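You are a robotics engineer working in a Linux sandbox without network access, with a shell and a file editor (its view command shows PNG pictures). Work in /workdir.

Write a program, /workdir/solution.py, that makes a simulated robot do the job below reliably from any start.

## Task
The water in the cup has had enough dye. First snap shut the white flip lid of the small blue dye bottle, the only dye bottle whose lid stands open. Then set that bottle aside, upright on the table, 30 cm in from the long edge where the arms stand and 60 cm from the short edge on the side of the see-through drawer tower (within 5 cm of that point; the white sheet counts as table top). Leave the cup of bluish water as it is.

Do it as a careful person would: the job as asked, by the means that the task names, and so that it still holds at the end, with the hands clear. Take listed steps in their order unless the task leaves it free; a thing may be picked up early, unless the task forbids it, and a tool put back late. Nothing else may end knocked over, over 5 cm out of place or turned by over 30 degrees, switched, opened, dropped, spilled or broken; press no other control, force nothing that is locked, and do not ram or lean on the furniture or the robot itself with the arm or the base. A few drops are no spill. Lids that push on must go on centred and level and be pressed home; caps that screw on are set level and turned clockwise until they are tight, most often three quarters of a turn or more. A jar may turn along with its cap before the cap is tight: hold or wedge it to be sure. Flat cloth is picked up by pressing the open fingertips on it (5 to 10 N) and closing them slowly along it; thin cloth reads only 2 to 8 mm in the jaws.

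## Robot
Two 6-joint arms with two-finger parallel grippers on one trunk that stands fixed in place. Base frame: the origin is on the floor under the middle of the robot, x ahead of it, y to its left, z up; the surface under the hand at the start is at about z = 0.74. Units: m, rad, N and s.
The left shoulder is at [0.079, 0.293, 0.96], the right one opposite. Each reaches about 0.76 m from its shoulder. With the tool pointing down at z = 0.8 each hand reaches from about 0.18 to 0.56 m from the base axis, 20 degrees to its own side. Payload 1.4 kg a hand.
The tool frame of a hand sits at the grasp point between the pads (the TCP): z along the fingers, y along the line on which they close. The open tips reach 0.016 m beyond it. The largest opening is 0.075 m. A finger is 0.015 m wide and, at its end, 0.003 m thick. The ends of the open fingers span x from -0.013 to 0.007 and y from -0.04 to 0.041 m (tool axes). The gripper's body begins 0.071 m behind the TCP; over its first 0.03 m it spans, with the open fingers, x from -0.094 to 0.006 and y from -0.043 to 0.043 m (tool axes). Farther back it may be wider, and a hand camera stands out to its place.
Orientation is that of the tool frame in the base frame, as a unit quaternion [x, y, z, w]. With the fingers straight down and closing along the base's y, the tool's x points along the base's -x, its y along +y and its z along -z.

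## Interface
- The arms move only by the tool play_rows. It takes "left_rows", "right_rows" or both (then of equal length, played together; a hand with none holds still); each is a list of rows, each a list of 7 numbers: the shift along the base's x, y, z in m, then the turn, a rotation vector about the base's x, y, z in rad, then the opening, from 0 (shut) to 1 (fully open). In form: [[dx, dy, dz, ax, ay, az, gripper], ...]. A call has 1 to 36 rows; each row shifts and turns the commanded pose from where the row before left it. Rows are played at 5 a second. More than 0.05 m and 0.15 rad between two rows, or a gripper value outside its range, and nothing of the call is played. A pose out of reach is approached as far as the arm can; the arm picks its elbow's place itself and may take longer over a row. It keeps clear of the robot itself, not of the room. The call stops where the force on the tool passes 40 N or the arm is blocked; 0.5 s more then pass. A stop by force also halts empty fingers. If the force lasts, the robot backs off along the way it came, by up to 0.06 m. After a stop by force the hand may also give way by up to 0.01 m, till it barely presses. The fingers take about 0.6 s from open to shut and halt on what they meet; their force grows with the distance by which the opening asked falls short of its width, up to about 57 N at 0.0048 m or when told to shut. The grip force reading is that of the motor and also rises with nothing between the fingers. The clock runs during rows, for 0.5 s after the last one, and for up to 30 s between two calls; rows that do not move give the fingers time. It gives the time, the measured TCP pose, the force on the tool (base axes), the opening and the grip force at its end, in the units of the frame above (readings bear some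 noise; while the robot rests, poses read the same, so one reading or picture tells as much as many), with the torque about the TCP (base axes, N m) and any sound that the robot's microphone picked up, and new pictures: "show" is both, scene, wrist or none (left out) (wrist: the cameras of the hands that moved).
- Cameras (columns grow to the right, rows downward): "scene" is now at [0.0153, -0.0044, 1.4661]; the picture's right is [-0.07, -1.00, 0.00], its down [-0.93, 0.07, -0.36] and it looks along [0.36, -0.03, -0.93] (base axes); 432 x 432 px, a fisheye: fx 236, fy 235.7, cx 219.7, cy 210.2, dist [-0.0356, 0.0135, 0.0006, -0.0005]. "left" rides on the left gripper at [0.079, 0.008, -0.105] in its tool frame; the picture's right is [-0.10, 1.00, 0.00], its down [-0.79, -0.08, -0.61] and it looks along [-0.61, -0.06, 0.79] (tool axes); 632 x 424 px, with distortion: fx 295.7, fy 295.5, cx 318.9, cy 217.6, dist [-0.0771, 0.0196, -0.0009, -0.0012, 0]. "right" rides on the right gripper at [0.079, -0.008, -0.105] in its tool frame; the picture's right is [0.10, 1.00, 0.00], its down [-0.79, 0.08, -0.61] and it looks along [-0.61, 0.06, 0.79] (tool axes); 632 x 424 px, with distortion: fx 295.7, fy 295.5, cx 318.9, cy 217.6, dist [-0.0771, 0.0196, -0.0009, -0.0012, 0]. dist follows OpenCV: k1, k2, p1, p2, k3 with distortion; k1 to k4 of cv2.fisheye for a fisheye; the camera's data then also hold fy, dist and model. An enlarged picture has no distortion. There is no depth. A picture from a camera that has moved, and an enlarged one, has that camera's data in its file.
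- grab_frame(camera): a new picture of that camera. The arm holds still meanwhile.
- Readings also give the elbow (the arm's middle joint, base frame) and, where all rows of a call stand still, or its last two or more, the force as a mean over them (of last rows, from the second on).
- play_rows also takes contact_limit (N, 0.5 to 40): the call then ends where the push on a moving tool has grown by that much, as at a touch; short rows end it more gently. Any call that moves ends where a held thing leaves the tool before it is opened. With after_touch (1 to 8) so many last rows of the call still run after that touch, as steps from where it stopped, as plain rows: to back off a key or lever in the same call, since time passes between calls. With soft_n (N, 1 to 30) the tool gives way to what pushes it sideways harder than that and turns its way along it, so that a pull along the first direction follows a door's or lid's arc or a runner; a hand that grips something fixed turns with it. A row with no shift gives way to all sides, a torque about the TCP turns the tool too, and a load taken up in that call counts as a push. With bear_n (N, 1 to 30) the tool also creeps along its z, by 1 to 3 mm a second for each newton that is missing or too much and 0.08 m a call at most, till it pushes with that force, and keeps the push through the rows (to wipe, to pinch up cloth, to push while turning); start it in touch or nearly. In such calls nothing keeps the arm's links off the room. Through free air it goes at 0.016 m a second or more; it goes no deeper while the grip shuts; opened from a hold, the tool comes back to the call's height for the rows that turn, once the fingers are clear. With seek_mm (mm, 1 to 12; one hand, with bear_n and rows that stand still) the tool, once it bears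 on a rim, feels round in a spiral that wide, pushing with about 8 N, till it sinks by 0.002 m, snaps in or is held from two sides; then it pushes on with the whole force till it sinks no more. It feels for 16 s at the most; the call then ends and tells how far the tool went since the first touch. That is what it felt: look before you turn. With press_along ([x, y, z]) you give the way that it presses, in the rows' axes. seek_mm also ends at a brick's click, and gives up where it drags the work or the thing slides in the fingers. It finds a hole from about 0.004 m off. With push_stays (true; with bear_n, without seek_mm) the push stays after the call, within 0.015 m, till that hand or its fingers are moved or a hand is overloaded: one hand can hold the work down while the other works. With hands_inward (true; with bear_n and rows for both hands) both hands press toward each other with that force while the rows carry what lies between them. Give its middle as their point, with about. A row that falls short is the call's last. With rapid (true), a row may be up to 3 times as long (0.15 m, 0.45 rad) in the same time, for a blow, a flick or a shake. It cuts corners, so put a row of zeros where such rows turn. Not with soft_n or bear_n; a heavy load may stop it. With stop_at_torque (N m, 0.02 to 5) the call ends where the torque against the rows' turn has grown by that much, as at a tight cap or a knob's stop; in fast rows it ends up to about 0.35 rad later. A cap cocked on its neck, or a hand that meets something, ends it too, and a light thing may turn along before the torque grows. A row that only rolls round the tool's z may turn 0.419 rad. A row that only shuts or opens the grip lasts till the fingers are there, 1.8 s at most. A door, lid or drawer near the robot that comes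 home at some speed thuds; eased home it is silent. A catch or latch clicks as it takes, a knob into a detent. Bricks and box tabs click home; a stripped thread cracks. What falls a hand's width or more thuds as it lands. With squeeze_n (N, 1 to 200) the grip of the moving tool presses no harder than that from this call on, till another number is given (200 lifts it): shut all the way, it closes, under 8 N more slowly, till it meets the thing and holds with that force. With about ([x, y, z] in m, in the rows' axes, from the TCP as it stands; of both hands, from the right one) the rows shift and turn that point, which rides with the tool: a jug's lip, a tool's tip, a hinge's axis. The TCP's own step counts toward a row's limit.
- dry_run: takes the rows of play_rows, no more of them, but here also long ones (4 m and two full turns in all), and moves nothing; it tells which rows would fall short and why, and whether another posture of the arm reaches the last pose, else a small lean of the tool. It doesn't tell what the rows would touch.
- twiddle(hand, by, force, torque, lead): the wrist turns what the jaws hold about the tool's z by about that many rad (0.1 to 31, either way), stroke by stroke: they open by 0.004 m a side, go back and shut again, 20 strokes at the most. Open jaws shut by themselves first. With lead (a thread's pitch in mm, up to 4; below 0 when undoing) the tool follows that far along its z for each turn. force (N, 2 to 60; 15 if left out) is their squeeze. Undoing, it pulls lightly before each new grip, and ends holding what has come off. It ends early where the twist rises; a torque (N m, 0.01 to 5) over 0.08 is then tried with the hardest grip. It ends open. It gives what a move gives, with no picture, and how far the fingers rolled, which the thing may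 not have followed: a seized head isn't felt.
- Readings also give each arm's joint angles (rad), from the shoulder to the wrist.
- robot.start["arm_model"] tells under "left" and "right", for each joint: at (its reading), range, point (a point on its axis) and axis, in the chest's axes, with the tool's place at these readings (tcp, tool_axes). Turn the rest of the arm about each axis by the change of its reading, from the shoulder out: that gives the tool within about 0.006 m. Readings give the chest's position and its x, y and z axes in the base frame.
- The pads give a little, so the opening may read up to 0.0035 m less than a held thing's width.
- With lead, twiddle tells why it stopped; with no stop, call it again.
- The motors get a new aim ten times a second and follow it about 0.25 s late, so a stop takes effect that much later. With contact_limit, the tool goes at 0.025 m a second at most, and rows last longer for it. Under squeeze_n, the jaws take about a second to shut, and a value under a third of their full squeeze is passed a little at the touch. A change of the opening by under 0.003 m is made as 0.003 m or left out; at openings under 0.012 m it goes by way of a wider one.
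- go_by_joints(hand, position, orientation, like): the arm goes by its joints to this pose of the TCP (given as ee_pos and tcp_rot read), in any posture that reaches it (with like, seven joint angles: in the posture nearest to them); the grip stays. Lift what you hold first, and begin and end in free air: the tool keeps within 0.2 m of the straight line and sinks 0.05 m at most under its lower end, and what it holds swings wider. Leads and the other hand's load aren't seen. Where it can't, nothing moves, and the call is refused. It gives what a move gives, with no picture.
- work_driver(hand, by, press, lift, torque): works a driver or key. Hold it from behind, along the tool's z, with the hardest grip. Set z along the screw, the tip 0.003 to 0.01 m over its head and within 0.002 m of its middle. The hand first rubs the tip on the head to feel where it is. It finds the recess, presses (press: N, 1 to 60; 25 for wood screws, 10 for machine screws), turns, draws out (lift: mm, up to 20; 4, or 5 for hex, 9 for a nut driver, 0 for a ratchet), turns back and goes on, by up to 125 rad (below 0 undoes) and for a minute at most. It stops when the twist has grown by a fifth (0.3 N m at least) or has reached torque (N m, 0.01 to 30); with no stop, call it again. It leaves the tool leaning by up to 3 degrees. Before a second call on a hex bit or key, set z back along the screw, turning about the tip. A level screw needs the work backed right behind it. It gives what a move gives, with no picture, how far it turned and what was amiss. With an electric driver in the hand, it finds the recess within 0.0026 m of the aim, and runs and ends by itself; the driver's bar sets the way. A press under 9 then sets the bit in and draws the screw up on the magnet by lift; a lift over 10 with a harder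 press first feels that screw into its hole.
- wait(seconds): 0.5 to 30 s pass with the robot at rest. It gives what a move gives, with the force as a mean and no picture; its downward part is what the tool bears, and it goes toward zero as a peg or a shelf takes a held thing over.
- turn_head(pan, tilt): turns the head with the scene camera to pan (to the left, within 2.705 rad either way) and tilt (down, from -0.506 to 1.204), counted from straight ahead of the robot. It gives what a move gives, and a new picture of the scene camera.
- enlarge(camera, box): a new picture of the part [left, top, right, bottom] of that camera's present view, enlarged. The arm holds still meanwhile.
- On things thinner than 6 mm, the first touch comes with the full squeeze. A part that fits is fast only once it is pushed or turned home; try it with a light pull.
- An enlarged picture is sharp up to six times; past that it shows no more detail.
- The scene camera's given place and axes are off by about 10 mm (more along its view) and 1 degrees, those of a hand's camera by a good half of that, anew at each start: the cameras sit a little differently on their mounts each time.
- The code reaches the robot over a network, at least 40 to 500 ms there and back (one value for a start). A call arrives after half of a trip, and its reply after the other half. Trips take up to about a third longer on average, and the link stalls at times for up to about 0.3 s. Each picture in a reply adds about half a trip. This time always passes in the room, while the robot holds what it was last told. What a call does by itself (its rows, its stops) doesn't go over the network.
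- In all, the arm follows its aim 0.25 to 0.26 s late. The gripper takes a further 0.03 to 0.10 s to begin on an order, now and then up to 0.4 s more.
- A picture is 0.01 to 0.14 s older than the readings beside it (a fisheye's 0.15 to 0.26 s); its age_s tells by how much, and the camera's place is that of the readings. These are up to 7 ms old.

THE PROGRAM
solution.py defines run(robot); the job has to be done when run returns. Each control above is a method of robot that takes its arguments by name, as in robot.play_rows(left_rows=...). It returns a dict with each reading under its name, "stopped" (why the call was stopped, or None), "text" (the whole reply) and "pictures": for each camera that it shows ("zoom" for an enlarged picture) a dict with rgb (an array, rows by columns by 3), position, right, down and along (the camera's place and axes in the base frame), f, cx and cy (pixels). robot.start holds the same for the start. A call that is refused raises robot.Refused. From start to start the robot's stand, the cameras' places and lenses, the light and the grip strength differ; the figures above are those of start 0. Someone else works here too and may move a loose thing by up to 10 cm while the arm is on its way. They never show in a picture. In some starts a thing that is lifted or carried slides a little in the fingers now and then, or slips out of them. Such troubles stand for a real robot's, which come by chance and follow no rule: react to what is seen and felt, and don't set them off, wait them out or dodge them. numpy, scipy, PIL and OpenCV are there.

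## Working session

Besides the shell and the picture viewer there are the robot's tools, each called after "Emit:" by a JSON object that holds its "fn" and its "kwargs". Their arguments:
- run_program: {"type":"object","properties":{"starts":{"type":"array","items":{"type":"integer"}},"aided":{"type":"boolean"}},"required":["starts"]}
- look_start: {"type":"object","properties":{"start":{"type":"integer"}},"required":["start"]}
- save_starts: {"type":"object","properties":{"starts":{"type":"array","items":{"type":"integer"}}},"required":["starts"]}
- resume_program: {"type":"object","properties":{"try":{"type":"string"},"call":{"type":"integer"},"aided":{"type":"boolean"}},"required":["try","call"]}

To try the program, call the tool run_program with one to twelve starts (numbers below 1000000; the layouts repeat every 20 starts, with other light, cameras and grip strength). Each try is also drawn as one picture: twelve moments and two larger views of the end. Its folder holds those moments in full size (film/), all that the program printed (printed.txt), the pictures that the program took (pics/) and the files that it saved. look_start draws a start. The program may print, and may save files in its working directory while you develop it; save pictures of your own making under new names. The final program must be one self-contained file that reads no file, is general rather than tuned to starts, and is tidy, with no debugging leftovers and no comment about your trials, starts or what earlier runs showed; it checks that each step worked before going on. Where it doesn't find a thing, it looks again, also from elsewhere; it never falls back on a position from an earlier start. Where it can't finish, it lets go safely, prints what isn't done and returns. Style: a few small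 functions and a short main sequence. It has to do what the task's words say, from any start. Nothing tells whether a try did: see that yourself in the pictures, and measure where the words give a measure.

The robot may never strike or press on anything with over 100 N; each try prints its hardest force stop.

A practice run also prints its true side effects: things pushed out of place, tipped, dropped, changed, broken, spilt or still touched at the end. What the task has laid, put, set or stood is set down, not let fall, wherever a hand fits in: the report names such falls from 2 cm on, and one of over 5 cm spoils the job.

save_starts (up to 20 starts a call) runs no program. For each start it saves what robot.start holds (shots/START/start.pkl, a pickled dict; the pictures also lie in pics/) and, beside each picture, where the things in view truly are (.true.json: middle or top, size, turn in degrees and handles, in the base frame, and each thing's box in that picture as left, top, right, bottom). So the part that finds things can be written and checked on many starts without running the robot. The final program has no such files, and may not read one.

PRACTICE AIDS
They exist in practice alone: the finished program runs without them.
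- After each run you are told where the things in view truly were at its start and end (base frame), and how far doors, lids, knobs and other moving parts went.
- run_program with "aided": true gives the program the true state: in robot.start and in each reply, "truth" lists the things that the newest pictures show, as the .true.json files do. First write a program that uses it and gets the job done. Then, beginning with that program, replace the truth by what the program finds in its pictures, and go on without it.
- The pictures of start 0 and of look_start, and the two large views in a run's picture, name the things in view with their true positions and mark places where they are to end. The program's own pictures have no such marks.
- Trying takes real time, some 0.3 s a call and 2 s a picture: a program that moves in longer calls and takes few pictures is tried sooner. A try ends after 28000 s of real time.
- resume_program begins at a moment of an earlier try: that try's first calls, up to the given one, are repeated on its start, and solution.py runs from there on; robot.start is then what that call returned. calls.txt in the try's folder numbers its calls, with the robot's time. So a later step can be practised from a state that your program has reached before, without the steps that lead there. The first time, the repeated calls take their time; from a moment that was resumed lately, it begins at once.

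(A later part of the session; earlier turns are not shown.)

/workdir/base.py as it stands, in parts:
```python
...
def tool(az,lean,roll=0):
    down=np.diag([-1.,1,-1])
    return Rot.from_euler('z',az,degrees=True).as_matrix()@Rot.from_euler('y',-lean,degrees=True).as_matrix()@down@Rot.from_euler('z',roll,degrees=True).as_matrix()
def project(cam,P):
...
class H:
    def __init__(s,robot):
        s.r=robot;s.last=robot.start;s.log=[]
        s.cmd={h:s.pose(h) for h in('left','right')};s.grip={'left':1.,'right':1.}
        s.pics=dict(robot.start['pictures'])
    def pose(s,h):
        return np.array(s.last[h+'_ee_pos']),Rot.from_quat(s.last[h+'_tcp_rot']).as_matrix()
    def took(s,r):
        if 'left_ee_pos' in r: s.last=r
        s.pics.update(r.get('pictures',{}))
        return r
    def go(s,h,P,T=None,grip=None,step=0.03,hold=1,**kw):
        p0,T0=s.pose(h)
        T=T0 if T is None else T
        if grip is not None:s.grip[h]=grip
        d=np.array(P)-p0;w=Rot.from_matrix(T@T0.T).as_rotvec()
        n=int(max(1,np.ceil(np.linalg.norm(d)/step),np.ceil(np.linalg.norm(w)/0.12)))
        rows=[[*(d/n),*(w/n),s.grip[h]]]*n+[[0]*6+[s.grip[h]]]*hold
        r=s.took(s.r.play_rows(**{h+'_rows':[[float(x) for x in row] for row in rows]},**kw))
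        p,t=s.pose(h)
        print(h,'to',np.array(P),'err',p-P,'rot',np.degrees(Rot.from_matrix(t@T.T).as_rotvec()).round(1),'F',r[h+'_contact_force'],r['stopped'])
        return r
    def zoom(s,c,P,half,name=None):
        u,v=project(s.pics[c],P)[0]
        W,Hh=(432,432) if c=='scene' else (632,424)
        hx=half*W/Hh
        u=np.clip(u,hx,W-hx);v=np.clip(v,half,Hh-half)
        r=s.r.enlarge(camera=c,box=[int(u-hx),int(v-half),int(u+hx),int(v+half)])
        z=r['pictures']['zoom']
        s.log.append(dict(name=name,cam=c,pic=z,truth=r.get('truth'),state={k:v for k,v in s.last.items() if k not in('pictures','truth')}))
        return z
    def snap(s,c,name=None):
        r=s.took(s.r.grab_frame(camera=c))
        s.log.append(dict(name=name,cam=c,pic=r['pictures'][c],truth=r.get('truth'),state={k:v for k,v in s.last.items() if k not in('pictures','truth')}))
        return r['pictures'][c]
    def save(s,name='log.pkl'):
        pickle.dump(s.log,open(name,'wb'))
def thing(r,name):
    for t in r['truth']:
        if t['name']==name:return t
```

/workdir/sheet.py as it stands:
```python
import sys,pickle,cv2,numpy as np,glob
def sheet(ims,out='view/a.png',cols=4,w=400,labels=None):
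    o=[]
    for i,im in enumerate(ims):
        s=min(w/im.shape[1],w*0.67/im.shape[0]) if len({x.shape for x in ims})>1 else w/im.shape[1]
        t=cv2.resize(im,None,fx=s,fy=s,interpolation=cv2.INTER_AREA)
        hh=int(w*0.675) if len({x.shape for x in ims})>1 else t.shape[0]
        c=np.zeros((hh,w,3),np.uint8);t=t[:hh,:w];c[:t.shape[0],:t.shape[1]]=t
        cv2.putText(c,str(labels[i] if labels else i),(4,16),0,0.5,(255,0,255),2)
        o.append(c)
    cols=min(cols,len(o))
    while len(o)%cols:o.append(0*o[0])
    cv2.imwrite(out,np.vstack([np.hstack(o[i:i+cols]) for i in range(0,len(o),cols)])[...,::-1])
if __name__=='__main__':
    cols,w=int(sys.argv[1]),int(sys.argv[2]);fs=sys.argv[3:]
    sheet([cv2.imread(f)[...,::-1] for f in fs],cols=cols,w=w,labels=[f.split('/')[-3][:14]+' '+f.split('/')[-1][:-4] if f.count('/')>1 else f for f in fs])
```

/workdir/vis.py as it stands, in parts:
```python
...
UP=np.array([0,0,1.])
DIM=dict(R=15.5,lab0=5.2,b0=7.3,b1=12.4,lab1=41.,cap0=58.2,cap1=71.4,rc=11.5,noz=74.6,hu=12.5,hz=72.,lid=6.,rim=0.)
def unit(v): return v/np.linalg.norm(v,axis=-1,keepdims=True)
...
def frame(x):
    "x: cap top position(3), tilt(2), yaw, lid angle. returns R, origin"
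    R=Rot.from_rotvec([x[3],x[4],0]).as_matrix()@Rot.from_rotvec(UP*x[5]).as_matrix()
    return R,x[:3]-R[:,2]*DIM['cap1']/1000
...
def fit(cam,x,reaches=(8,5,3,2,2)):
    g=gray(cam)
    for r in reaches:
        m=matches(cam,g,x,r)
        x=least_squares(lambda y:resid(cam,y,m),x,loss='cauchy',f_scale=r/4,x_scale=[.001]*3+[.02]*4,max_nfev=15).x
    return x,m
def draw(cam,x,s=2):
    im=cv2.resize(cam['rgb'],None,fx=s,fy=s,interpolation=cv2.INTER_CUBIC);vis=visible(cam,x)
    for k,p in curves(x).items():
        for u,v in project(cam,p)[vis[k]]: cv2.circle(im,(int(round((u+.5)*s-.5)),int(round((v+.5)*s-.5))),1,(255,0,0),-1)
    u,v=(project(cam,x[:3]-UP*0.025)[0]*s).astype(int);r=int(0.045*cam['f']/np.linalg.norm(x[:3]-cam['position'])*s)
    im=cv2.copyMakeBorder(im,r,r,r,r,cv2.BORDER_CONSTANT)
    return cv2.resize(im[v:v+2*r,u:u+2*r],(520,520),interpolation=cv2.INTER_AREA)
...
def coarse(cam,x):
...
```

View /workdir/view/a.png

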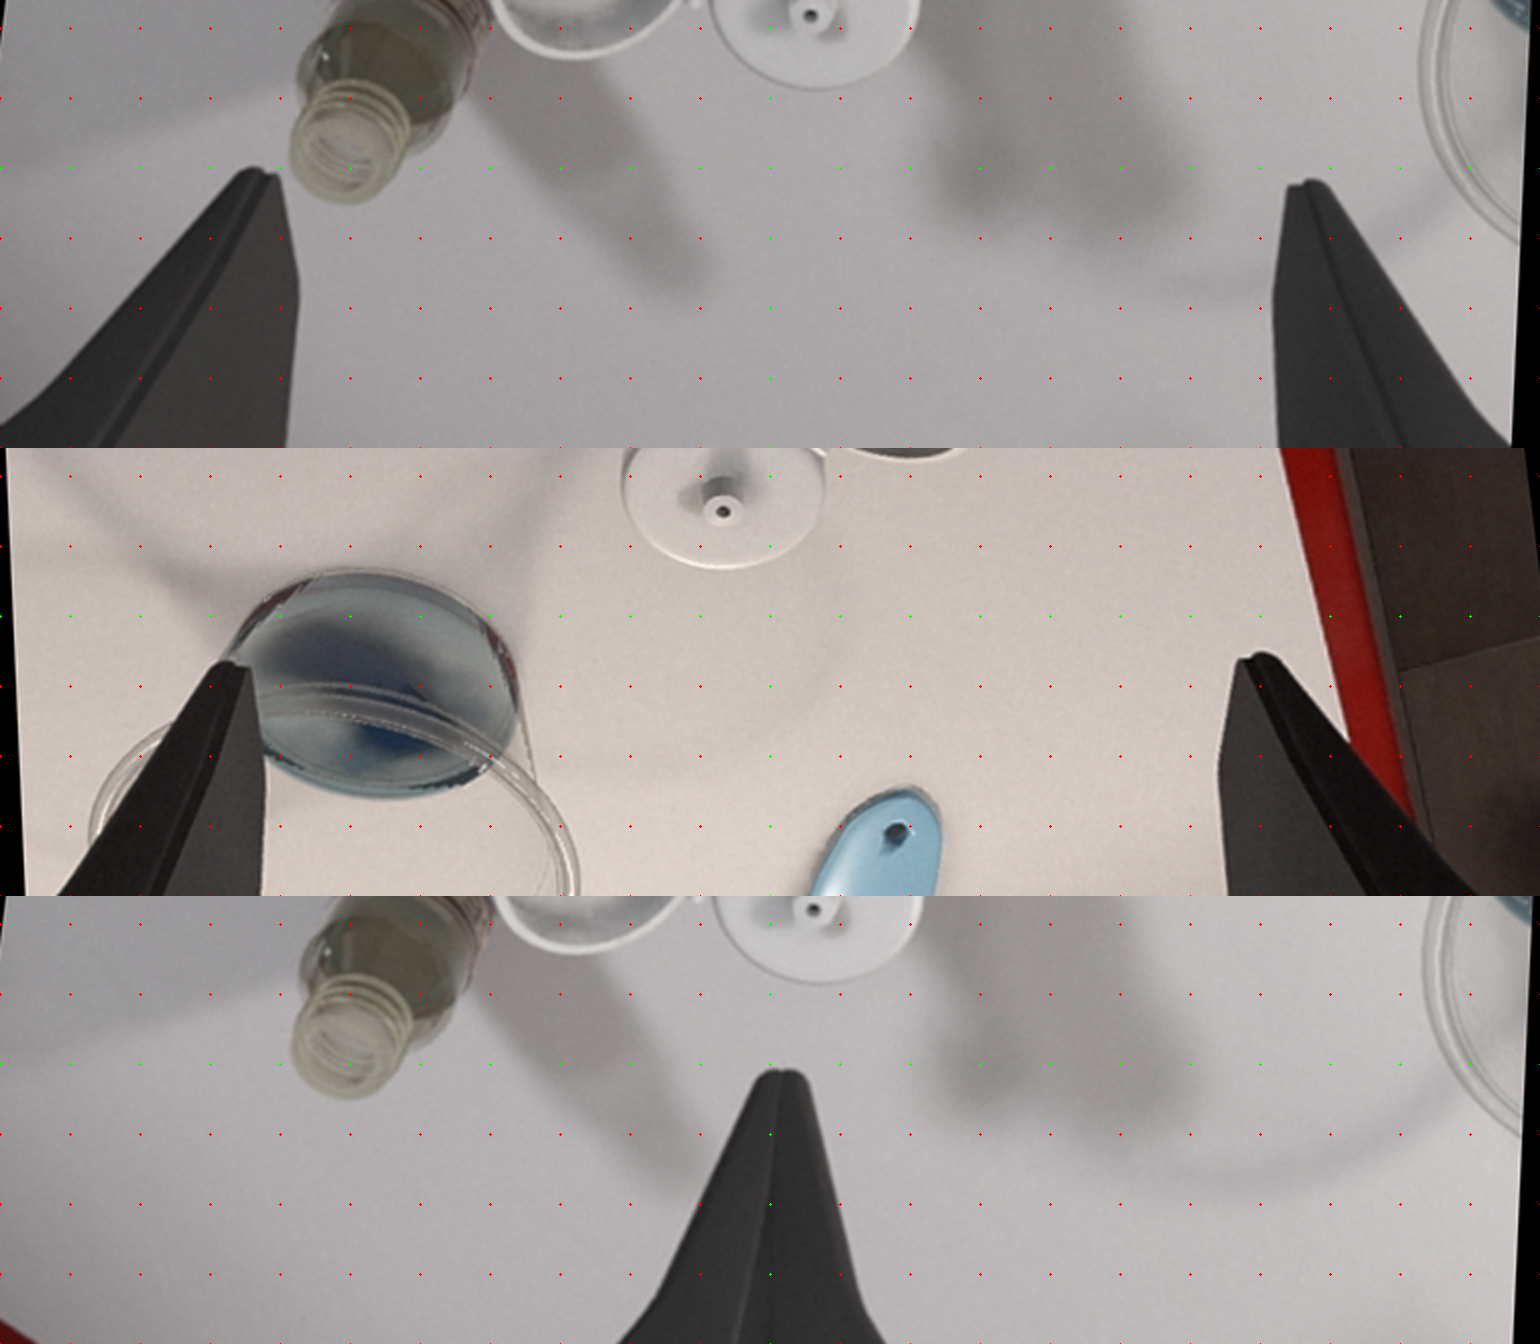

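```bash
cd /workdir; cat >> vis.py <<'EOF'
DIM.update(R=15.68,lab0=6.3,b0=8.7,b1=13.9,lab1=43.5,cap0=58.2,noz=74.9,hu=12.5,hz=72.05,lid=5.3)
def sample(g,uv): return map_coordinates(g,[uv[...,1],uv[...,0]],order=1,mode='nearest')
def finger_offset(cam,P,T,width):
    g=cv2.GaussianBlur(np.log(cam['rgb'].max(2).astype(np.float32)+25),(0,0),1.0)
    pts=[];nor=[]
    for s in(-1,1):
        c=np.array([(4,5.5,-5),(4,2,14.3),(4,1.6,15),(4,0,15),(-6,0,15)])/1000+[0,width/2,0]
        c=P+(c*[1,s,1])@T.T
        for a,b,n in((c[0],c[1],12),(c[2],c[3],5),(c[3],c[4],10)):
            pts.append(np.linspace(a,b,n));t=unit(np.diff(project(cam,[a,b]),axis=0)[0])
            nor.append(np.tile(np.array([-t[1],t[0]])*s,(n,1)))
    pts=np.concatenate(pts);nor=np.concatenate(nor)
    v=unit(P+T[:,2]*0.015-cam['position']);axes=np.array([T[:,1],np.cross(T[:,1],v),3*v])
    best=np.zeros(3)
    for step,n,gap in((0.0005,28,2.5),(0.0001,8,1.2)):
        k=np.arange(-n,n+1);grid=best+np.stack(np.meshgrid(k,k,np.arange(-10,11)),-1).reshape(-1,3)*step@axes
        uv=project(cam,(grid[:,None]+pts).reshape(-1,3)).reshape(len(grid),-1,2)
        sc=np.tanh((sample(g,uv+gap*nor)-sample(g,uv-gap*nor))/0.5).mean(1)
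        best=grid[sc.argmax()]
    return best@T,sc.max()
EOF
cat > t3.py <<'EOF'
from vis import *
import time
for s in range(8):
  L=pickle.load(open(f'runs/007_start{s}/log.pkl','rb'))
  for hand in('left','right'):
    o=[]
    for e in [e for e in L if e['name']==hand+'tips'][:2]:
      cam=e['pic'];P=np.array(e['state'][hand+'_ee_pos']);T=Rot.from_quat(e['state'][hand+'_tcp_rot']).as_matrix()
      t=time.time();off,sc=finger_offset(cam,P,T,e['state'][hand+'_grip_width']);o.append(f'{(off*1000).round(1)} {sc:.2f}')
      if len(o)==1: off0=off
    e=[e for e in L if e['name']==hand][0];cam=dict(e['pic']);T=Rot.from_quat(e['state'][hand+'_tcp_rot']).as_matrix();cam['position']=cam['position']-T@off0
    C=np.array([*[t for t in e['truth'] if t['name']=='blue dye bottle'][0]['centre'][:2],0.812])
    x=np.array([*C,0,0,np.radians(208),np.radians(150)]);x,sc=coarse(cam,x);x,m=fit(cam,x)
    print(s,hand,*o,'| bottle',round(sc,2),((x[:3]-C)*1000).round(1),np.degrees(x[3:]).round(1))
EOF
python3 t3.py
```

```text
0 left [ 5.  -0.6 -7.5] 0.60 [  7.5  -0.1 -13. ] 0.58 | bottle 0.86 [  0.4 -19.7   0.8] [ -2.9  -2.  208.3 150.1]
0 right [12.2  3.9 -9.9] 0.35 [ 14.2   4.8 -11.8] 0.63 | bottle 0.72 [-3.5 17.3  4.2] [  2.4  -1.7 205.1 150. ]
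1 left [ 4.2 -0.8 -0.1] 0.61 [ 6.8 -0.1 -6.3] 0.59 | bottle 0.88 [ -5.  -14.4   0.3] [ -3.4   1.1 207.2 149.7]
1 right [ 4.5  1.4 -1. ] 0.54 [ 6.9  1.3 -6.2] 0.66 | bottle 0.67 [-0.9  7.4  1.6] [  0.6   0.2 209.  149.7]
2 left [ 3.1 -1.1 -4.4] 0.63 [ 5.1 -1.  -9.2] 0.56 | bottle 0.91 [ 0.1 -5.5 -1.2] [ -0.3   1.  207.3 149.8]
2 right [ 8.9  6.2 -7. ] 0.56 [ 9.9  5.7 -9.3] 0.64 | bottle 0.69 [-5.6 19.1  5.4] [  3.7   1.  210.4 149.7]
3 left [ 3.4  6.5 -8.9] 0.50 [  6.4   7.4 -13.7] 0.57 | bottle 0.87 [ -6.3 -13.2  -1.9] [ -4.3   1.6 210.9 149.5]
3 right [11.2  3.2 -8.7] 0.52 [ 12.1   3.2 -10.3] 0.67 | bottle 0.68 [-3.6  5.7 -1. ] [  0.3   2.2 207.6 150. ]
4 left [9.4 4.6 0.1] 0.54 [10.5  4.  -3.8] 0.52 | bottle 0.9 [ 2.8 -5.6 -0.6] [ -0.2  -1.1 209.5 149.5]
4 right [0.9 1.7 9.2] 0.62 [2.3 1.7 7.2] 0.72 | bottle 0.65 [ 0.   6.5 -2.6] [  0.1   0.9 212.  149.5]
5 left [-1.9  0.2  2.7] 0.58 [-0.1  0.4 -0.4] 0.59 | bottle 0.91 [ 6.  -4.7 -3.2] [  1.7  -1.5 203.8 150. ]
5 right [-6.3 -1.5  5.6] 0.63 [-2.7 -1.4 -0.7] 0.67 | bottle 0.67 [-0.7  7.5  1.4] [  0.5   0.6 210.4 149.5]
6 left [12.1 -1.  -8.5] 0.59 [ 13.3  -1.4 -12.4] 0.55 | bottle 0.88 [ 8.2 -4.9  0.2] [  2.5  -3.2 206.4 149.9]
6 right [-14.3   6.   11.4] 0.51 [-11.7   5.8   7. ] 0.71 | bottle 0.69 [-0.3  9.3  0.2] [  0.3  -0.4 208.6 149.8]
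7 left [ 9.9  3.3 -5.7] 0.55 [ 13.    3.  -12.2] 0.55 | bottle 0.9 [ -1.1 -14.6   0.5] [ -2.6  -0.9 209.1 149.8]
7 right [2.2 2.5 1.8] 0.59 [ 4.2  2.8 -0.5] 0.66 | bottle 0.69 [-3.1 17.3  4. ] [  2.   -0.9 209.3 150.1]
```

```bash
cd /workdir; sed -i 's/(4,5.5,-5),(4,2,14.3),(4,1.6,15),(4,0,15),(-6,0,15)\])\/1000+\[0,width\/2,0\]/(5,5.5,-4),(5,2,15.3),(5,1.6,16),(5,0,16),(-5,0,16)])\/1000+[0,width\/2+0.001,0]/' vis.py; python3 t3.py | cut -c1-75 | head -8
sed -i "s/^        print(h,'to'/        if s.verbose: print(h,'to'/; s/s.r=robot;/s.verbose=0;s.r=robot;/" base.py
cat > build.sh <<'EOF'
cat base.py > solution.py; grep -v '^from base' vis.py >> solution.py; cat exp.py >> solution.py
EOF
cat > exp.py <<'EOF'
def state(r):
    l=thing(r,'blue dye lid');b=thing(r,'blue dye bottle')
    return ('lid',l and l['now'],b and (b['centre'],b['tilt'],b['yaw']))
def run(robot):
    h=H(robot)
    b=thing(robot.start,'blue dye bottle')
    C=np.array([*b['centre'][:2],0.812]);Z=UP;yaw=np.radians(208);U=np.array([np.cos(yaw),np.sin(yaw),0])
    h.go('right',[0.25,-0.3,1.0],tool(0,0))
    h.go('left',C+[0,0.01,0.09],tool(-50,0),hold=3,show='wrist')
    p,T=h.pose('left');off,sc=finger_offset(h.zoom('left',p+T[:,2]*0.015,75,'tips'),p,T,h.last['left_grip_width'])
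    p0=p
    for d in ([0,0,.001],)*6+([0,0,-.001],)*8+([.001,0,0],)*5:
        h.took(robot.play_rows(left_rows=[[*d,0,0,0,1]]));print(((h.pose('left')[0]-p0)*1000).round(1),end='')
    print()
    x=np.array([*C,0,0,yaw,np.radians(150)])
    def look(x,co=True):
        h.snap('left');p,T=h.pose('left')
        cam=dict(h.zoom('left',x[:3]-Z*0.02,0.062*296/np.linalg.norm(x[:3]-h.pics['left']['position']),'b'));cam['position']=cam['position']-T@off
        if co: x,sc=coarse(cam,x)
        x,m=fit(cam,x);R,o=frame(x)
        cv2.imwrite(f'fit{len(h.log):03d}.png',draw(cam,x)[...,::-1])
        print('tip in bottle',((p+T[:,2]*0.016-x[:3])@R*1000).round(1),np.degrees(x[3:]).round(0),state(h.log[-1]))
        return x
    x=look(x)
    T=Rot.from_rotvec(-np.cross(U,Z)*np.radians(40)).as_matrix()@tool(208+90,0)
    def at(u,z):
        R,o=frame(x);p,t=h.pose('left');tip=p+t[:,2]*0.016
        tilt=Rot.from_rotvec([x[3],x[4],0]).as_matrix()
        return tip+tilt.T@(x[:3]+R@[u/1000,0,z/1000]-tip)-T[:,2]*0.016
    h.go('left',at(55,40),T,grip=0,hold=2);x=look(x)
    h.go('left',at(55,0),T,hold=2);x=look(x)
    h.go('left',at(42,-3),T,hold=2,step=0.004);x=look(x)
    pts=[(42,-3),(35,-2),(31,5),(27,11),(23,15),(18,18),(12,19),(6,18),(0,16),(-4,13)]
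    R=Rot.from_rotvec(Z*x[5]).as_matrix()
    for a,b_ in zip(pts,pts[1:]):
        d=R@[(b_[0]-a[0])/1000,0,(b_[1]-a[1])/1000]/3
        h.took(robot.play_rows(left_rows=[[*d,0,0,0,0]]*3))
        print(b_,end=' ')
        h.snap('left');l=thing(h.log[-1],'blue dye lid');x[6]=np.radians(l['now'])
        x=look(x,False)
    h.save()
EOF
sh build.sh
```

```text
0 left [ 2.1 -0.8 -5.4] 0.60 [ 2.8 -0.6 -8.2] 0.60 | bottle 0.87 [ -1.3 -17
0 right [ 9.4  4.1 -7.8] 0.35 [10.3  5.7 -9.7] 0.61 | bottle 0.73 [-4.3 14.
1 left [ 1.3 -1.1  2.3] 0.61 [ 1.7 -0.5 -0.6] 0.60 | bottle 0.88 [ -6.7 -11
1 right [1.7 1.6 1.1] 0.53 [ 1.8  1.8 -0.6] 0.65 | bottle 0.67 [-1.8  4.4  
2 left [ 0.2 -1.3 -2. ] 0.61 [ 0.4 -1.4 -4.4] 0.58 | bottle 0.91 [-1.6 -3.2
2 right [ 6.2  6.5 -4.9] 0.55 [ 4.6  6.7 -3.1] 0.59 | bottle 0.7 [-6.5 16. 
3 left [ 0.4  6.4 -6.9] 0.50 [ 1.2  7.4 -8.2] 0.58 | bottle 0.88 [ -8.1 -10
3 right [ 8.6  3.5 -6.9] 0.52 [ 7.4  3.8 -4.8] 0.62 | bottle 0.68 [-4.3  2.
```

Emit:
{"fn": "run_program", "kwargs": {"starts": [0], "aided": true}}

```text
start 0: the program crashed; ended at 47 s after 69 calls; force stops 0; side effects: none; picture: runs/008_start0/film.png
truly, at the start (base frame, m): blue dye lid middle [0.3, 0.049, 0.816], turned to 150.0 degrees (shut 0.0, open 165.0); blue dye bottle middle [0.322, 0.06, 0.775], turned 118.0 degrees; table middle top [0.54, 0.145, 0.74], turned 90.0 degrees; bottle cap middle [0.322, 0.06, 0.805], turned 118.0 degrees; plastic cup middle [0.411, 0.128, 0.764], turned 90.0 degrees; small measuring spoon middle [0.368, 0.241, 0.745], turned 58.0 degrees; poster board middle [0.436, 0.144, 0.74], its own corners [[0.614, -0.135, 0.74], [0.614, 0.423, 0.74], [0.259, 0.424, 0.74], [0.258, -0.134, 0.74]], 100% lying open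; rose scent vial middle [0.302, -0.006, 0.768], turned 115.0 degrees; big measuring spoon middle [0.445, 0.232, 0.751], turned 12.0 degrees; vial cap middle [0.325, -0.3, 0.746], turned 90.0 degrees; stir stick middle [0.66, 0.04, 0.741], turned -110.0 degrees; citric acid tub lid middle [0.302, -0.445, 0.824], turned 100.0 degrees; spare cup middle [0.72, 0.16, 0.763], turned 90.0 degrees; citric acid tub middle [0.302, -0.445, 0.784], turned 100.0 degrees; spare cup middle [0.735, 0.26, 0.763], turned 90.0 degrees
truly, at the end (base frame, m): blue dye lid middle [0.325, 0.039, 0.813], turned to 165.0 degrees (shut 0.0, open 165.0); blue dye bottle middle [0.338, 0.06, 0.775], turned 149.0 degrees; table middle top [0.54, 0.145, 0.74], turned 90.0 degrees; bottle cap middle [0.338, 0.06, 0.805], turned 149.0 degrees; plastic cup middle [0.41, 0.132, 0.764], turned 101.0 degrees; poster board middle [0.436, 0.145, 0.74], its own corners [[0.614, -0.135, 0.74], [0.614, 0.423, 0.74], [0.259, 0.424, 0.74], [0.258, -0.134, 0.74]], 100% lying open; rose scent vial middle [0.302, -0.006, 0.768], turned 115.0 degrees; small measuring spoon middle [0.368, 0.241, 0.745], turned 58.0 degrees; big measuring spoon middle [0.445, 0.232, 0.751], turned 12.0 degrees; citric acid tub lid middle [0.302, -0.445, 0.824], turned 100.0 degrees; vial cap middle [0.325, -0.3, 0.746], turned 90.0 degrees; citric acid tub middle [0.302, -0.445, 0.784], turned 100.0 degrees; baking soda tub lid middle [0.308, -0.555, 0.824], turned 110.0 degrees; stir stick middle [0.66, 0.04, 0.741], turned -110.0 degrees; glass mixing bowl middle [0.465, -0.435, 0.783], turned 90.0 degrees; baking soda tub middle [0.308, -0.555, 0.784], turned 110.0 degrees
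truly, parts that move: blue dye lid turns from 0 (shut) to 165 (open) degrees: 150 at the start, 150 to 165 on the way, 165 at the end
1.4  1.4][-1.8  1.   1.4][-1.9  1.   1.4][-1.5  0.4  1.2][-1.5  0.4  1.3][-1.  0.  1.][-0.6 -0.2  0.8][-0.7 -0.3 -0.7][-0.2 -0.3 -1. ][ 0.2  0.4 -1.2][-0.2  0.3 -1.4][-0.1  0.2 -1.4][ 1.3  0.1 -1.9][ 2.4 -0.5 -1.5]
tip in bottle [-15.1 -16.1  71.4] [ -3.  -2. 208. 150.] ('lid', 150.0, ([0.322, 0.06, 0.775], 0, 118.0))
tip in bottle [71.9 36.2 48.7] [  7. -14. 199. 125.] ('lid', 150.0, ([0.322, 0.06, 0.775], 0, 118.0))
tip in bottle [81.4 11.9 12.9] [  7. -14. 203. 122.] ('lid', 155.5, ([0.326, 0.062, 0.775], 0, 119.0))
tip in bottle [ 56.6   2.2 -11.5] [ -1. -16. 206. 121.] ('lid', 165.0, ([0.337, 0.061, 0.775], 0, 143.0))
(35, -2) tip in bottle [ 44.3  -1.5 -17.3] [ -8. -23. 212. 153.] ('lid', 165.0, ([0.339, 0.06, 0.775], 0, 149.0))
(31, 5) tip in bottle [ 37.8  -1.2 -17. ] [ -8. -25. 214. 177.] ('lid', 165.0, ([0.338, 0.06, 0.775], 0, 149.0))
(27, 11) tip in bottle [ 28.4   2.7 -22.2] [-11. -26. 211. 158.] ('lid', 165.0, ([0.338, 0.06, 0.775], 0, 149.0))
(23, 15) tip in bottle [ 21.3   4.9 -27.9] [-13. -24. 209. 161.] ('lid', 165.0, ([0.338, 0.06, 0.775], 0, 149.0))
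(18, 18) tip in bottle [ 20.8   6.8 -32.3] [ -1. -31. 221. 210.] ('lid', 165.0, ([0.338, 0.06, 0.775], 0, 149.0))
(12, 19) tip in bottle [ 19.   11.8 -36.2] [  5. -36. 220. 150.] ('lid', 165.0, ([0.338, 0.06, 0.775], 0, 149.0))
(6, 18) tip in bottle [  9.5  10.  -50. ] [ -4. -35. 221. 180.] ('lid', 165.0, ([0.338, 0.06, 0.775], 0, 149.0))
(0, 16) tip in bottle [  6.9  17.8 -54.1] [  4. -37. 211. 147.] ('lid', 165.0, ([0.338, 0.06, 0.775], 0, 149.0))
(-4, 13) Traceback (most recent call last):
  File "<frozen runpy>", line 203, in _run_module_as_main
  File "<frozen runpy>", line 88, in _run_code
  File "solution.py", line 210, in run
    x=look(x,False)
  File "solution.py", line 188, in look
    cam=dict(h.zoom('left',x[:3]-Z*0.02,0.062*296/np.linalg.norm(x[:3]-h.pics['left']['position']),'b'));cam['position']=cam['position']-T@off
             ~~~~~~^^^^^^^^^^^^^^^^^^^^^^^^^^^^^^^^^^^^^^^^^^^^^^^^^^^^^^^^^^^^^^^^^^^^^^^^^^^^^^^^^^^^
  File "solution.py", line 46, in zoom
    r=s.r.enlarge(camera=c,box=[int(u-hx),int(v-half),int(u+hx),int(v+half)])
           ~~~~~~~~~~~~^^
Refused: -13 is not a number from 0 to 632
```

```bash
cd /workdir; head -1 runs/008_start0/printed.txt; python3 sheet.py 4 330 $(ls runs/008_start0/fit*.png | head -4)
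```

```text
[-0.5 -0.2  0.1][-0.5 -0.1  0.2][-0.7  0.2  0.2][-1.2  0.5  0.7][-1.8  0.8  1.5][-1.9  1.4  1.4][-1.8  1.   1.4][-1.9  1.   1.4][-1.5  0.4  1.2][-1.5  0.4  1.3][-1.  0.  1.][-0.6 -0.2  0.8][-0.7 -0.3 -0.7][-0.2 -0.3 -1. ][ 0.2  0.4 -1.2][-0.2  0.3 -1.4][-0.1  0.2 -1.4][ 1.3  0.1 -1.9][ 2.4 -0.5 -1.5]
```

View /workdir/view/a.png

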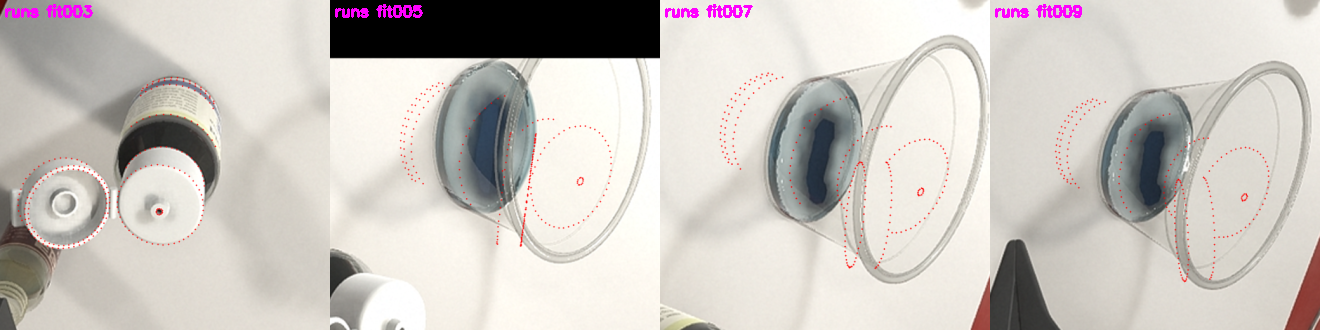

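```bash
cd /workdir; cat > vis.py <<'EOF'
from base import *
from scipy.optimize import least_squares
from scipy.ndimage import map_coordinates
UP=np.array([0,0,1.])
MM=0.001
TIP=0.016
CAP_TOP=0.0714
HINGE=np.array([0.0125,0,0.00065])
def unit(v): return v/np.linalg.norm(v,axis=-1,keepdims=True)
def rot(v): return Rot.from_rotvec(v).as_matrix()
def ring(r,z,n=48):
    a=np.linspace(0,2*np.pi,n,endpoint=False)
    return np.c_[r*np.cos(a),r*np.sin(a),np.full(n,z)]*MM
# name: circle (origin in the middle of the cap's top), sign of the brightness step outward
BODY={'label foot':(ring(15.7,-65.1),-1),'stripe foot':(ring(15.7,-62.7),1),'stripe top':(ring(15.7,-57.5),-1),'label top':(ring(15.7,-27.9),1),
      'cap foot':(ring(11.5,-13.2),-1),'cap top':(ring(11.5,0),0),'spout':(ring(0.85,3.5,12),1)}
LID={'rim':(ring(11.5,0.65),0),'inner rim':(ring(10.6,0.65),0),'lid top':(ring(11.5,5.95),0)}
def axes(x): return rot([x[3],x[4],0])@rot(UP*x[5])
def curves(x):
    R=axes(x);L=rot([0,x[6],0])
    out={k:p@R.T+x[:3] for k,(p,_) in BODY.items()}
    out.update({k:((p-HINGE)@L.T+HINGE)@R.T+x[:3] for k,(p,_) in LID.items()})
    return out
def hull(uv): return cv2.convexHull(uv.astype(np.float32))
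def covered(outline,uv):
    h=hull(outline)
    return np.array([cv2.pointPolygonTest(h,(a,b),True)>-2 for a,b in uv.tolist()])
def normals(uv):
    t=unit(np.roll(uv,-1,-2)-np.roll(uv,1,-2));n=np.stack([t[...,1],-t[...,0]],-1)
    return n*np.sign(((uv-uv.mean(-2,keepdims=True))*n).sum((-1,-2),keepdims=True))
def visible(cam,x,lid=True):
    c=curves(x);uv={k:project(cam,v) for k,v in c.items()};vis={}
    facing={k:(unit(p-p.mean(0))*unit(cam['position']-p)).sum(1) for k,p in c.items()}
    for k in BODY:
        vis[k]=np.full(len(c[k]),True) if k in('cap top','spout') else facing[k]>(0.02 if k=='cap foot' else 0.15)
        if k.startswith(('label','stripe')): vis[k]&=~covered(np.r_[uv['cap foot'],uv['cap top']],uv[k])
        if lid: vis[k]&=~covered(np.r_[uv['rim'],uv['lid top']],uv[k])
    if lid:
        from_inside=(c['rim'].mean(0)-c['lid top'].mean(0))@(cam['position']-c['rim'].mean(0))>0
        vis['rim']=from_inside|(facing['rim']>0.02)
        vis['inner rim']=np.full(48,from_inside)
        vis['lid top']=(facing['lid top']>0.02)|(not from_inside)
    return vis
def sample(g,uv): return map_coordinates(g,[uv[...,1],uv[...,0]],order=1,mode='nearest')
def log_grey(cam): return cv2.GaussianBlur(np.log(cam['rgb'][...,:2].mean(2).astype(np.float32)+25),(0,0),0.8)
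def match_edges(cam,g,x,reach,lid):
    c=curves(x);out=[];s=np.arange(-reach,reach+0.01,0.25)
    for k,seen in visible(cam,x,lid).items():
        uv=project(cam,c[k]);n=normals(uv)[seen,None];pts=uv[seen,None]+n*s[:,None]
        step=sample(g,pts+0.7*n)-sample(g,pts-0.7*n);sign={**BODY,**LID}[k][1]
        step=step*sign if sign else np.abs(step)
        best=np.arange(len(pts)),(step*np.exp(-0.5*(s/reach)**2)).argmax(1)
        out.append((k,seen,pts[best],n[:,0],np.clip(step[best]/0.08,0,1)))
    return out
def misfit(cam,x,edges):
    c=curves(x)
    return [((project(cam,c[k][seen])-q)*n).sum(1) for k,seen,q,n,w in edges]
def fit(cam,g,x,reaches,lid):
    x0=x.copy();slack=np.array([30*MM]*3+[0.04]*2+[0.3]*2)
    for r in reaches:
        e=match_edges(cam,g,x,r,lid);w=np.concatenate([m[4] for m in e])
        x=least_squares(lambda y:np.r_[np.concatenate(misfit(cam,y,e))*w,0.3*(y-x0)/slack],x,loss='cauchy',f_scale=r/4,x_scale=slack,max_nfev=8).x
    e=match_edges(cam,g,x,3,lid)
    return x,{m[0]:m[4]*(np.abs(d)<0.8) for m,d in zip(e,misfit(cam,x,e))}
def search_lid(cam,g,x,yaws=np.arange(0,360,4),angles=np.arange(0,170,5)):
    rim=np.array([p for p,_ in LID.values()])[[0,2],::2]
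    L=rot(np.radians(angles)[:,None]*[0,1,0]);Y=rot([x[3],x[4],0])@rot(np.radians(yaws)[:,None]*UP)
    p=np.einsum('aij,cnj->acni',L,rim-HINGE)+HINGE
    p=np.einsum('yij,acnj->yacni',Y,p)+x[:3]
    uv=project(cam,p.reshape(-1,3)).reshape(*p.shape[:-1],2);n=normals(uv)
    eye=cam['position']-p;mid=p.mean(-2,keepdims=True)
    near=((mid-mid[:,:,::-1])*eye).sum(-1)>0
    seen=near|(((p-mid)*eye).sum(-1)>0)
    step=np.abs(sample(g,uv+1.0*n)-sample(g,uv-1.0*n))
    sc=(np.tanh(step/0.15)*seen).sum((2,3))/seen.sum((2,3))
    i,j=np.unravel_index(sc.argmax(),sc.shape)
    return np.r_[x[:5],np.radians([yaws[i],angles[j]])],sc
def paint(cam,x):
    c=curves(x);im=np.zeros_like(cam['rgb']);mask=np.zeros(im.shape[:2],np.uint8)
    cream,blue,dark,white=(195,195,175),(60,80,150),(35,35,35),(215,215,215)
    for a,b,col in(('label foot','stripe foot',cream),('stripe foot','stripe top',blue),('stripe top','label top',cream),('label top','label top',dark),('cap foot','cap top',white)):
        h=(hull(project(cam,np.r_[c[a],c[b]]))*16).astype(np.int32)
        cv2.fillConvexPoly(im,h,col,cv2.LINE_AA,4);cv2.fillConvexPoly(mask,h,1,8,4)
    return im,mask
def candidates(cam,x,n=4):
    im,mask=paint(cam,x);a,b,w,h=cv2.boundingRect(mask);cut=np.s_[b:b+h,a:a+w]
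    r=cv2.matchTemplate(cam['rgb'].astype(np.float32),im[cut].astype(np.float32),cv2.TM_CCOEFF_NORMED,mask=mask[cut].astype(np.float32))
    r=np.nan_to_num(r,posinf=0,neginf=0);dep=(x[:3]-cam['position'])@cam['along']
    for _ in range(n):
        _,sc,_,(u,v)=cv2.minMaxLoc(r);cv2.circle(r,(u,v),min(w,h)//3,-1,-1)
        yield np.r_[x[:3]+((u-a)*cam['right']+(v-b)*cam['down'])*dep/cam['f'],x[3:]],sc
def support(s,names): return float(np.concatenate([s[k] for k in names]).mean())
def find(cam,x,verbose=False):
    g=log_grey(cam);px=cam['f']/np.linalg.norm(x[:3]-cam['position'])*MM;res=[]
    for y,sc in candidates(cam,x):
        y,s=fit(cam,g,y,[max(2,k*px) for k in(2.5,1.5,0.8)],False)
        res.append((support(s,BODY),sc,y))
    if verbose: print([(round(a,2),round(b,2)) for a,b,_ in res],end=' ')
    y=max(res,key=lambda r:r[0])[2]
    y,sc=search_lid(cam,g,y)
    y,s=fit(cam,g,y,[3,2,2],True)
    return y,support(s,BODY),support(s,LID)
def draw(cam,x,s=2):
    im=cv2.resize(cam['rgb'],None,fx=s,fy=s,interpolation=cv2.INTER_CUBIC);vis=visible(cam,x)
    for k,p in curves(x).items():
        for u,v in project(cam,p)[vis[k]]: cv2.circle(im,(int(round((u+.5)*s-.5)),int(round((v+.5)*s-.5))),1,(255,0,0),-1)
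    u,v=(project(cam,x[:3]-UP*0.02)[0]*s).astype(int);r=int(0.05*cam['f']/np.linalg.norm(x[:3]-cam['position'])*s)
    return cv2.warpAffine(im,np.array([[260/r,0,260-u*260/r],[0,260/r,260-v*260/r]]),(520,520),flags=cv2.INTER_AREA)
def finger_offset(cam,P,T,width):
    g=cv2.GaussianBlur(np.log(cam['rgb'].max(2).astype(np.float32)+25),(0,0),1.0)
    pts=[];nor=[]
    for s in(-1,1):
        c=np.array([(5,5.5,-4),(5,2,15.3),(5,1.6,16),(5,0,16),(-5,0,16)])/1000+[0,width/2+0.001,0]
        c=P+(c*[1,s,1])@T.T
        for a,b,n in((c[0],c[1],12),(c[2],c[3],5),(c[3],c[4],10)):
            pts.append(np.linspace(a,b,n));t=unit(np.diff(project(cam,[a,b]),axis=0)[0])
            nor.append(np.tile(np.array([-t[1],t[0]])*s,(n,1)))
    pts=np.concatenate(pts);nor=np.concatenate(nor)
    v=unit(P+T[:,2]*0.015-cam['position']);ax=np.array([T[:,1],np.cross(T[:,1],v),4*v])
    best=np.zeros(3)
    for step,n,gap in((0.0005,28,2.5),(0.0001,8,1.2)):
        k=np.arange(-n,n+1);grid=best+np.stack(np.meshgrid(k,k,np.arange(-10,11)),-1).reshape(-1,3)*step@ax
        uv=project(cam,(grid[:,None]+pts).reshape(-1,3)).reshape(len(grid),-1,2)
        sc=np.tanh((sample(g,uv+gap*nor)-sample(g,uv-gap*nor))/0.5).mean(1)
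        best=grid[sc.argmax()]
    return best@T,sc.max()
EOF
cat > t4.py <<'EOF'
from vis import *
import time,glob
from sheet import sheet
ims=[]
for f in ['runs/006_start0']+[f'runs/007_start{s}' for s in range(8)]:
  for e in pickle.load(open(f+'/log.pkl','rb')):
    if e['name'] not in('left','right','scene'): continue
    C=np.array([*[t for t in e['truth'] if t['name']=='blue dye bottle'][0]['centre'][:2],0.812])
    t=time.time();print(f[5:],e['name'],end=' ')
    x,qb,ql=find(e['pic'],np.array([*C,0,0,0,0]),True)
    print(round(qb,2),round(ql,2),((x[:3]-C)*1000).round(),np.degrees(x[3:]).round(),round(time.time()-t,1))
    if e['name']=='scene': ims.append(draw(e['pic'],x))
sheet(ims,cols=5,w=260)
EOF
python3 t4.py
```

```text
006_start0 scene [(0.22, 0.68), (0.05, 0.62), (0.03, 0.58), (0.47, 0.58)] 0.55 0.5 [ 8. -3.  3.] [  0.  -2. 209. 148.] 0.3
006_start0 left [(0.76, 0.89), (0.05, 0.61), (0.04, 0.58), (0.24, 0.53)] 0.77 0.48 [ -2. -17.   1.] [ -2.  -2. 185.  94.] 0.3
006_start0 left [(0.81, 0.88), (0.05, 0.61), (0.01, 0.57), (0.03, 0.46)] 0.81 0.58 [ -4. -16.  10.] [ -3.  -2. 208. 150.] 0.3
006_start0 left [(0.8, 0.82), (0.05, 0.61), (0.1, 0.53), (0.16, 0.52)] 0.8 0.53 [-2. -9. 19.] [ -2.  -2. 209. 149.] 0.3
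006_start0 left [(0.81, 0.66), (0.16, 0.53), (0.24, 0.45), (0.23, 0.43)] 0.79 0.76 [-6. -0. 21.] [ -2.  -3. 208. 150.] 0.3
006_start0 left [(0.83, 0.82), (0.02, 0.64), (0.06, 0.6), (0.01, 0.55)] 0.86 0.59 [ -3. -16.   9.] [ -3.  -2. 208. 150.] 0.3
006_start0 right [(0.02, 0.66), (0.03, 0.65), (0.03, 0.62), (0.02, 0.57)] 0.03 0.12 [ 15. -59. -12.] [ -0.  -1. 166. 161.] 0.3
006_start0 right [(0.64, 0.62), (0.07, 0.42), (0.07, 0.37), (0.09, 0.32)] 0.68 0.39 [-19.   9.  15.] [  4.  -1. 205. 150.] 0.3
006_start0 right [(0.84, 0.8), (0.04, 0.68), (0.03, 0.53), (0.09, 0.46)] 0.84 0.61 [-6.  1. 12.] [  2.  -2. 205. 150.] 0.3
007_start0 scene [(0.2, 0.67), (0.06, 0.62), (0.47, 0.58), (0.02, 0.57)] 0.53 0.53 [ 7. -3.  6.] [  0.  -2. 209. 148.] 0.3
007_start0 left [(0.75, 0.88), (0.05, 0.64), (0.03, 0.63), (0.13, 0.44)] 0.7 0.63 [ -3. -16.   8.] [ -3.  -2. 209. 151.] 0.3
007_start0 right [(0.77, 0.73), (0.03, 0.62), (0.02, 0.55), (0.03, 0.54)] 0.78 0.61 [-12.   6.  12.] [  2.  -2. 205. 150.] 0.3
007_start1 scene [(0.3, 0.65), (0.01, 0.63), (0.76, 0.63), (0.02, 0.59)] 0.83 0.46 [6. 8. 2.] [  0.   0. 208. 150.] 0.3
007_start1 left [(0.79, 0.86), (0.05, 0.61), (0.04, 0.59), (0.04, 0.52)] 0.78 0.65 [ -8. -12.   0.] [ -3.   1. 207. 150.] 0.3
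007_start1 right [(0.73, 0.67), (0.02, 0.64), (0.01, 0.56), (0.01, 0.53)] 0.77 0.59 [-4.  4.  2.] [  1.   0. 209. 150.] 0.3
007_start2 scene [(0.3, 0.7), (0.72, 0.58), (0.04, 0.58), (0.02, 0.55)] 0.82 0.56 [ 2. -1. -7.] [ -1.  -0. 208. 151.] 0.3
007_start2 left [(0.8, 0.9), (0.05, 0.62), (0.03, 0.56), (0.04, 0.54)] 0.74 0.68 [-2. -4.  2.] [ -0.   1. 208. 151.] 0.3
007_start2 right [(0.57, 0.71), (0.03, 0.63), (0.06, 0.57), (0.02, 0.56)] 0.71 0.59 [-15.  12.  11.] [  4.   1. 210. 149.] 0.3
007_start3 scene [(0.3, 0.66), (0.55, 0.63), (0.05, 0.62), (0.01, 0.59)] 0.81 0.48 [  1. -13.   4.] [ -1.   0. 207. 152.] 0.3
007_start3 left [(0.79, 0.87), (0.04, 0.64), (0.02, 0.59), (0.02, 0.55)] 0.78 0.62 [-3. -6.  7.] [ -4.   2. 211. 150.] 0.3
007_start3 right [(0.58, 0.68), (0.13, 0.61), (0.03, 0.6), (0.01, 0.53)] 0.76 0.31 [-11.  -5.   6.] [  0.   2. 209. 148.] 0.3
007_start4 scene [(0.73, 0.67), (0.32, 0.65), (0.01, 0.61), (0.02, 0.6)] 0.84 0.54 [ 1. -9.  3.] [ -1.   1. 209. 152.] 0.3
007_start4 left [(0.81, 0.9), (0.05, 0.63), (0.03, 0.61), (0.04, 0.55)] 0.75 0.64 [ 0.  4. -1.] [ -0.  -1. 210. 150.] 0.3
007_start4 right [(0.04, 0.65), (0.7, 0.62), (0.1, 0.59), (0.02, 0.58)] 0.73 0.5 [ -1.   7. -12.] [  0.   1. 212. 148.] 0.3
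007_start5 scene [(0.28, 0.68), (0.73, 0.6), (0.04, 0.55), (0.03, 0.48)] 0.83 0.62 [ -1.  -3. -26.] [ -0.   1. 208. 148.] 0.3
007_start5 left [(0.77, 0.89), (0.03, 0.6), (0.03, 0.55), (0.03, 0.53)] 0.75 0.63 [ 7. -6. -6.] [  2.  -1. 204. 151.] 0.3
007_start5 right [(0.74, 0.65), (0.03, 0.65), (0.04, 0.59), (0.04, 0.58)] 0.75 0.63 [ 3. 14. -3.] [  0.   0. 211. 149.] 0.3
007_start6 scene [(0.29, 0.65), (0.74, 0.63), (0.01, 0.6), (0.02, 0.58)] 0.83 0.56 [ 14. -22.   8.] [ -1.   0. 208. 153.] 0.3
007_start6 left [(0.79, 0.9), (0.03, 0.65), (0.04, 0.63), (0.02, 0.54)] 0.69 0.67 [-0.  3.  7.] [  3.  -3. 207. 152.] 0.3
007_start6 right [(0.04, 0.67), (0.75, 0.63), (0.03, 0.59), (0.03, 0.58)] 0.77 0.64 [-0. 26. -9.] [  0.  -0. 209. 150.] 0.3
007_start7 scene [(0.29, 0.7), (0.07, 0.61), (0.02, 0.56), (0.04, 0.56)] 0.29 0.5 [43. 59. 33.] [  5.  -6. 191.  93.] 0.3
007_start7 left [(0.76, 0.9), (0.05, 0.62), (0.03, 0.58), (0.03, 0.54)] 0.71 0.59 [-5. -5.  5.] [ -3.  -1. 210. 151.] 0.3
007_start7 right [(0.77, 0.67), (0.03, 0.66), (0.02, 0.58), (0.02, 0.55)] 0.79 0.66 [-6. 17.  2.] [  2.  -1. 209. 150.] 0.3
```

View /workdir/view/a.png

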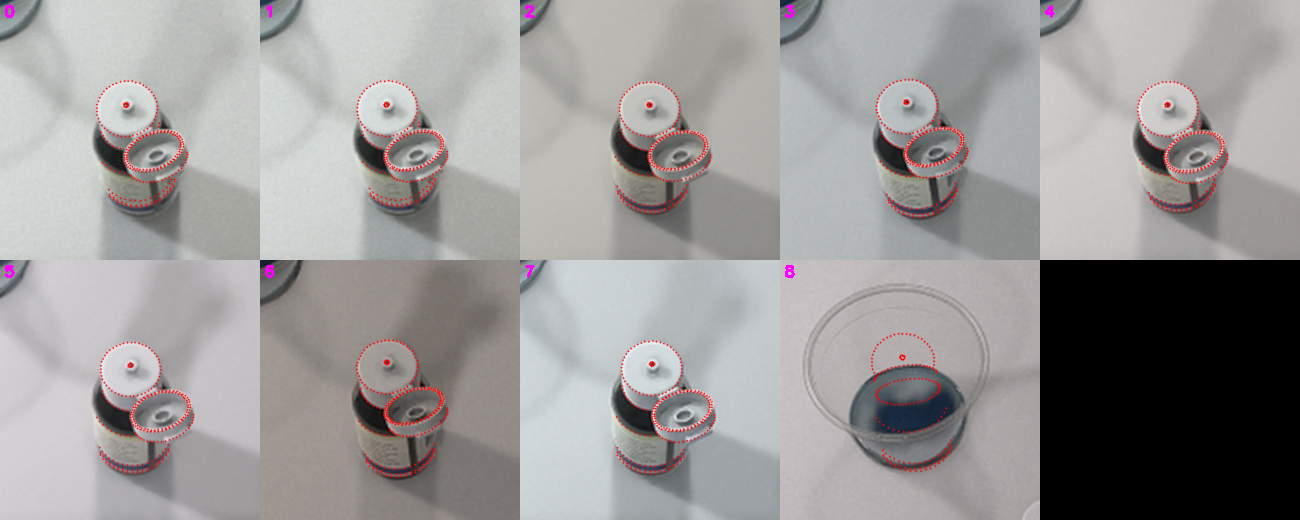

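```bash
cd /workdir; python3 - <<'EOF'
s=open('base.py').read()
s=s.replace("p0,T0=s.pose(h)\n        T=T0","p0,T0=s.cmd[h]\n        T=T0")
s=s.replace("        p,t=s.pose(h)\n","        p,t=s.pose(h)\n        s.cmd[h]=(p,t) if r['stopped'] or np.linalg.norm(p-P)>0.02 else (np.array(P),T)\n        if r['stopped']: print(r['stopped'])\n")
s=s.replace("hx=half*W/Hh","half=min(half,Hh/2-1);hx=half*W/Hh")
open('base.py','w').write(s)
EOF
cat > exp.py <<'EOF'
def state(r):
    l=thing(r,'blue dye lid');b=thing(r,'blue dye bottle')
    return ('lid',l and l['now'],b and (b['centre'],b['tilt'],b['yaw']))
def run(robot):
    h=H(robot)
    b=thing(robot.start,'blue dye bottle')
    C=np.array([*b['centre'][:2],0.812]);Z=UP;yaw=np.radians(208);U=np.array([np.cos(yaw),np.sin(yaw),0])
    h.go('right',[0.25,-0.3,1.0],tool(0,0))
    h.go('left',C+[0,0.01,0.09],tool(-50,0),hold=3,show='wrist')
    p,T=h.pose('left');off,sc=finger_offset(h.zoom('left',p+T[:,2]*0.015,75,'tips'),p,T,h.last['left_grip_width'])
    x=np.array([*C,0,0,yaw,np.radians(150)])
    def look(x):
        h.snap('left');p,T=h.pose('left')
        cam=dict(h.zoom('left',x[:3]-Z*0.02,0.062*296/np.linalg.norm(x[:3]-h.pics['left']['position']),'b'));cam['position']=cam['position']-T@off
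        y,qb,ql=find(cam,x)
        cv2.imwrite(f'fit{len(h.log):03d}.png',draw(cam,y)[...,::-1])
        if qb>0.4:x=y;x[5]=yaw
        print('tip',((p+T[:,2]*0.016-x[:3])@axes(x)*1000).round(1),np.degrees(y[3:]).round(0),round(qb,2),state(h.log[-1]))
        return x
    x=look(x)
    T=Rot.from_rotvec(-np.cross(U,Z)*np.radians(40)).as_matrix()@tool(208+90,0)
    def at(u,z):
        R=axes(x);p,t=h.pose('left');tip=p+t[:,2]*0.016
        tilt=Rot.from_rotvec([x[3],x[4],0]).as_matrix()
        return tip+tilt.T@(x[:3]+R@[u/1000,0,z/1000]-tip)-T[:,2]*0.016
    h.go('left',at(55,40),T,grip=0,hold=2);x=look(x)
    h.go('left',at(55,0),T,hold=2,step=0.01);x=look(x)
    h.go('left',at(42,-3),T,hold=2,step=0.004);x=look(x)
    pts=[(42,-3),(35,-1),(31,5),(27,11),(23,15),(18,18),(12,19),(6,18),(0,16),(-4,13)]
    R=Rot.from_rotvec(Z*x[5]).as_matrix()
    for a,b_ in zip(pts,pts[1:]):
        d=R@[(b_[0]-a[0])/1000,0,(b_[1]-a[1])/1000]
        h.go('left',h.cmd['left'][0]+d,step=0.003)
        print(b_,end=' ')
        look(x)
    h.save()
EOF
sh build.sh
```

```text
(no output)
```

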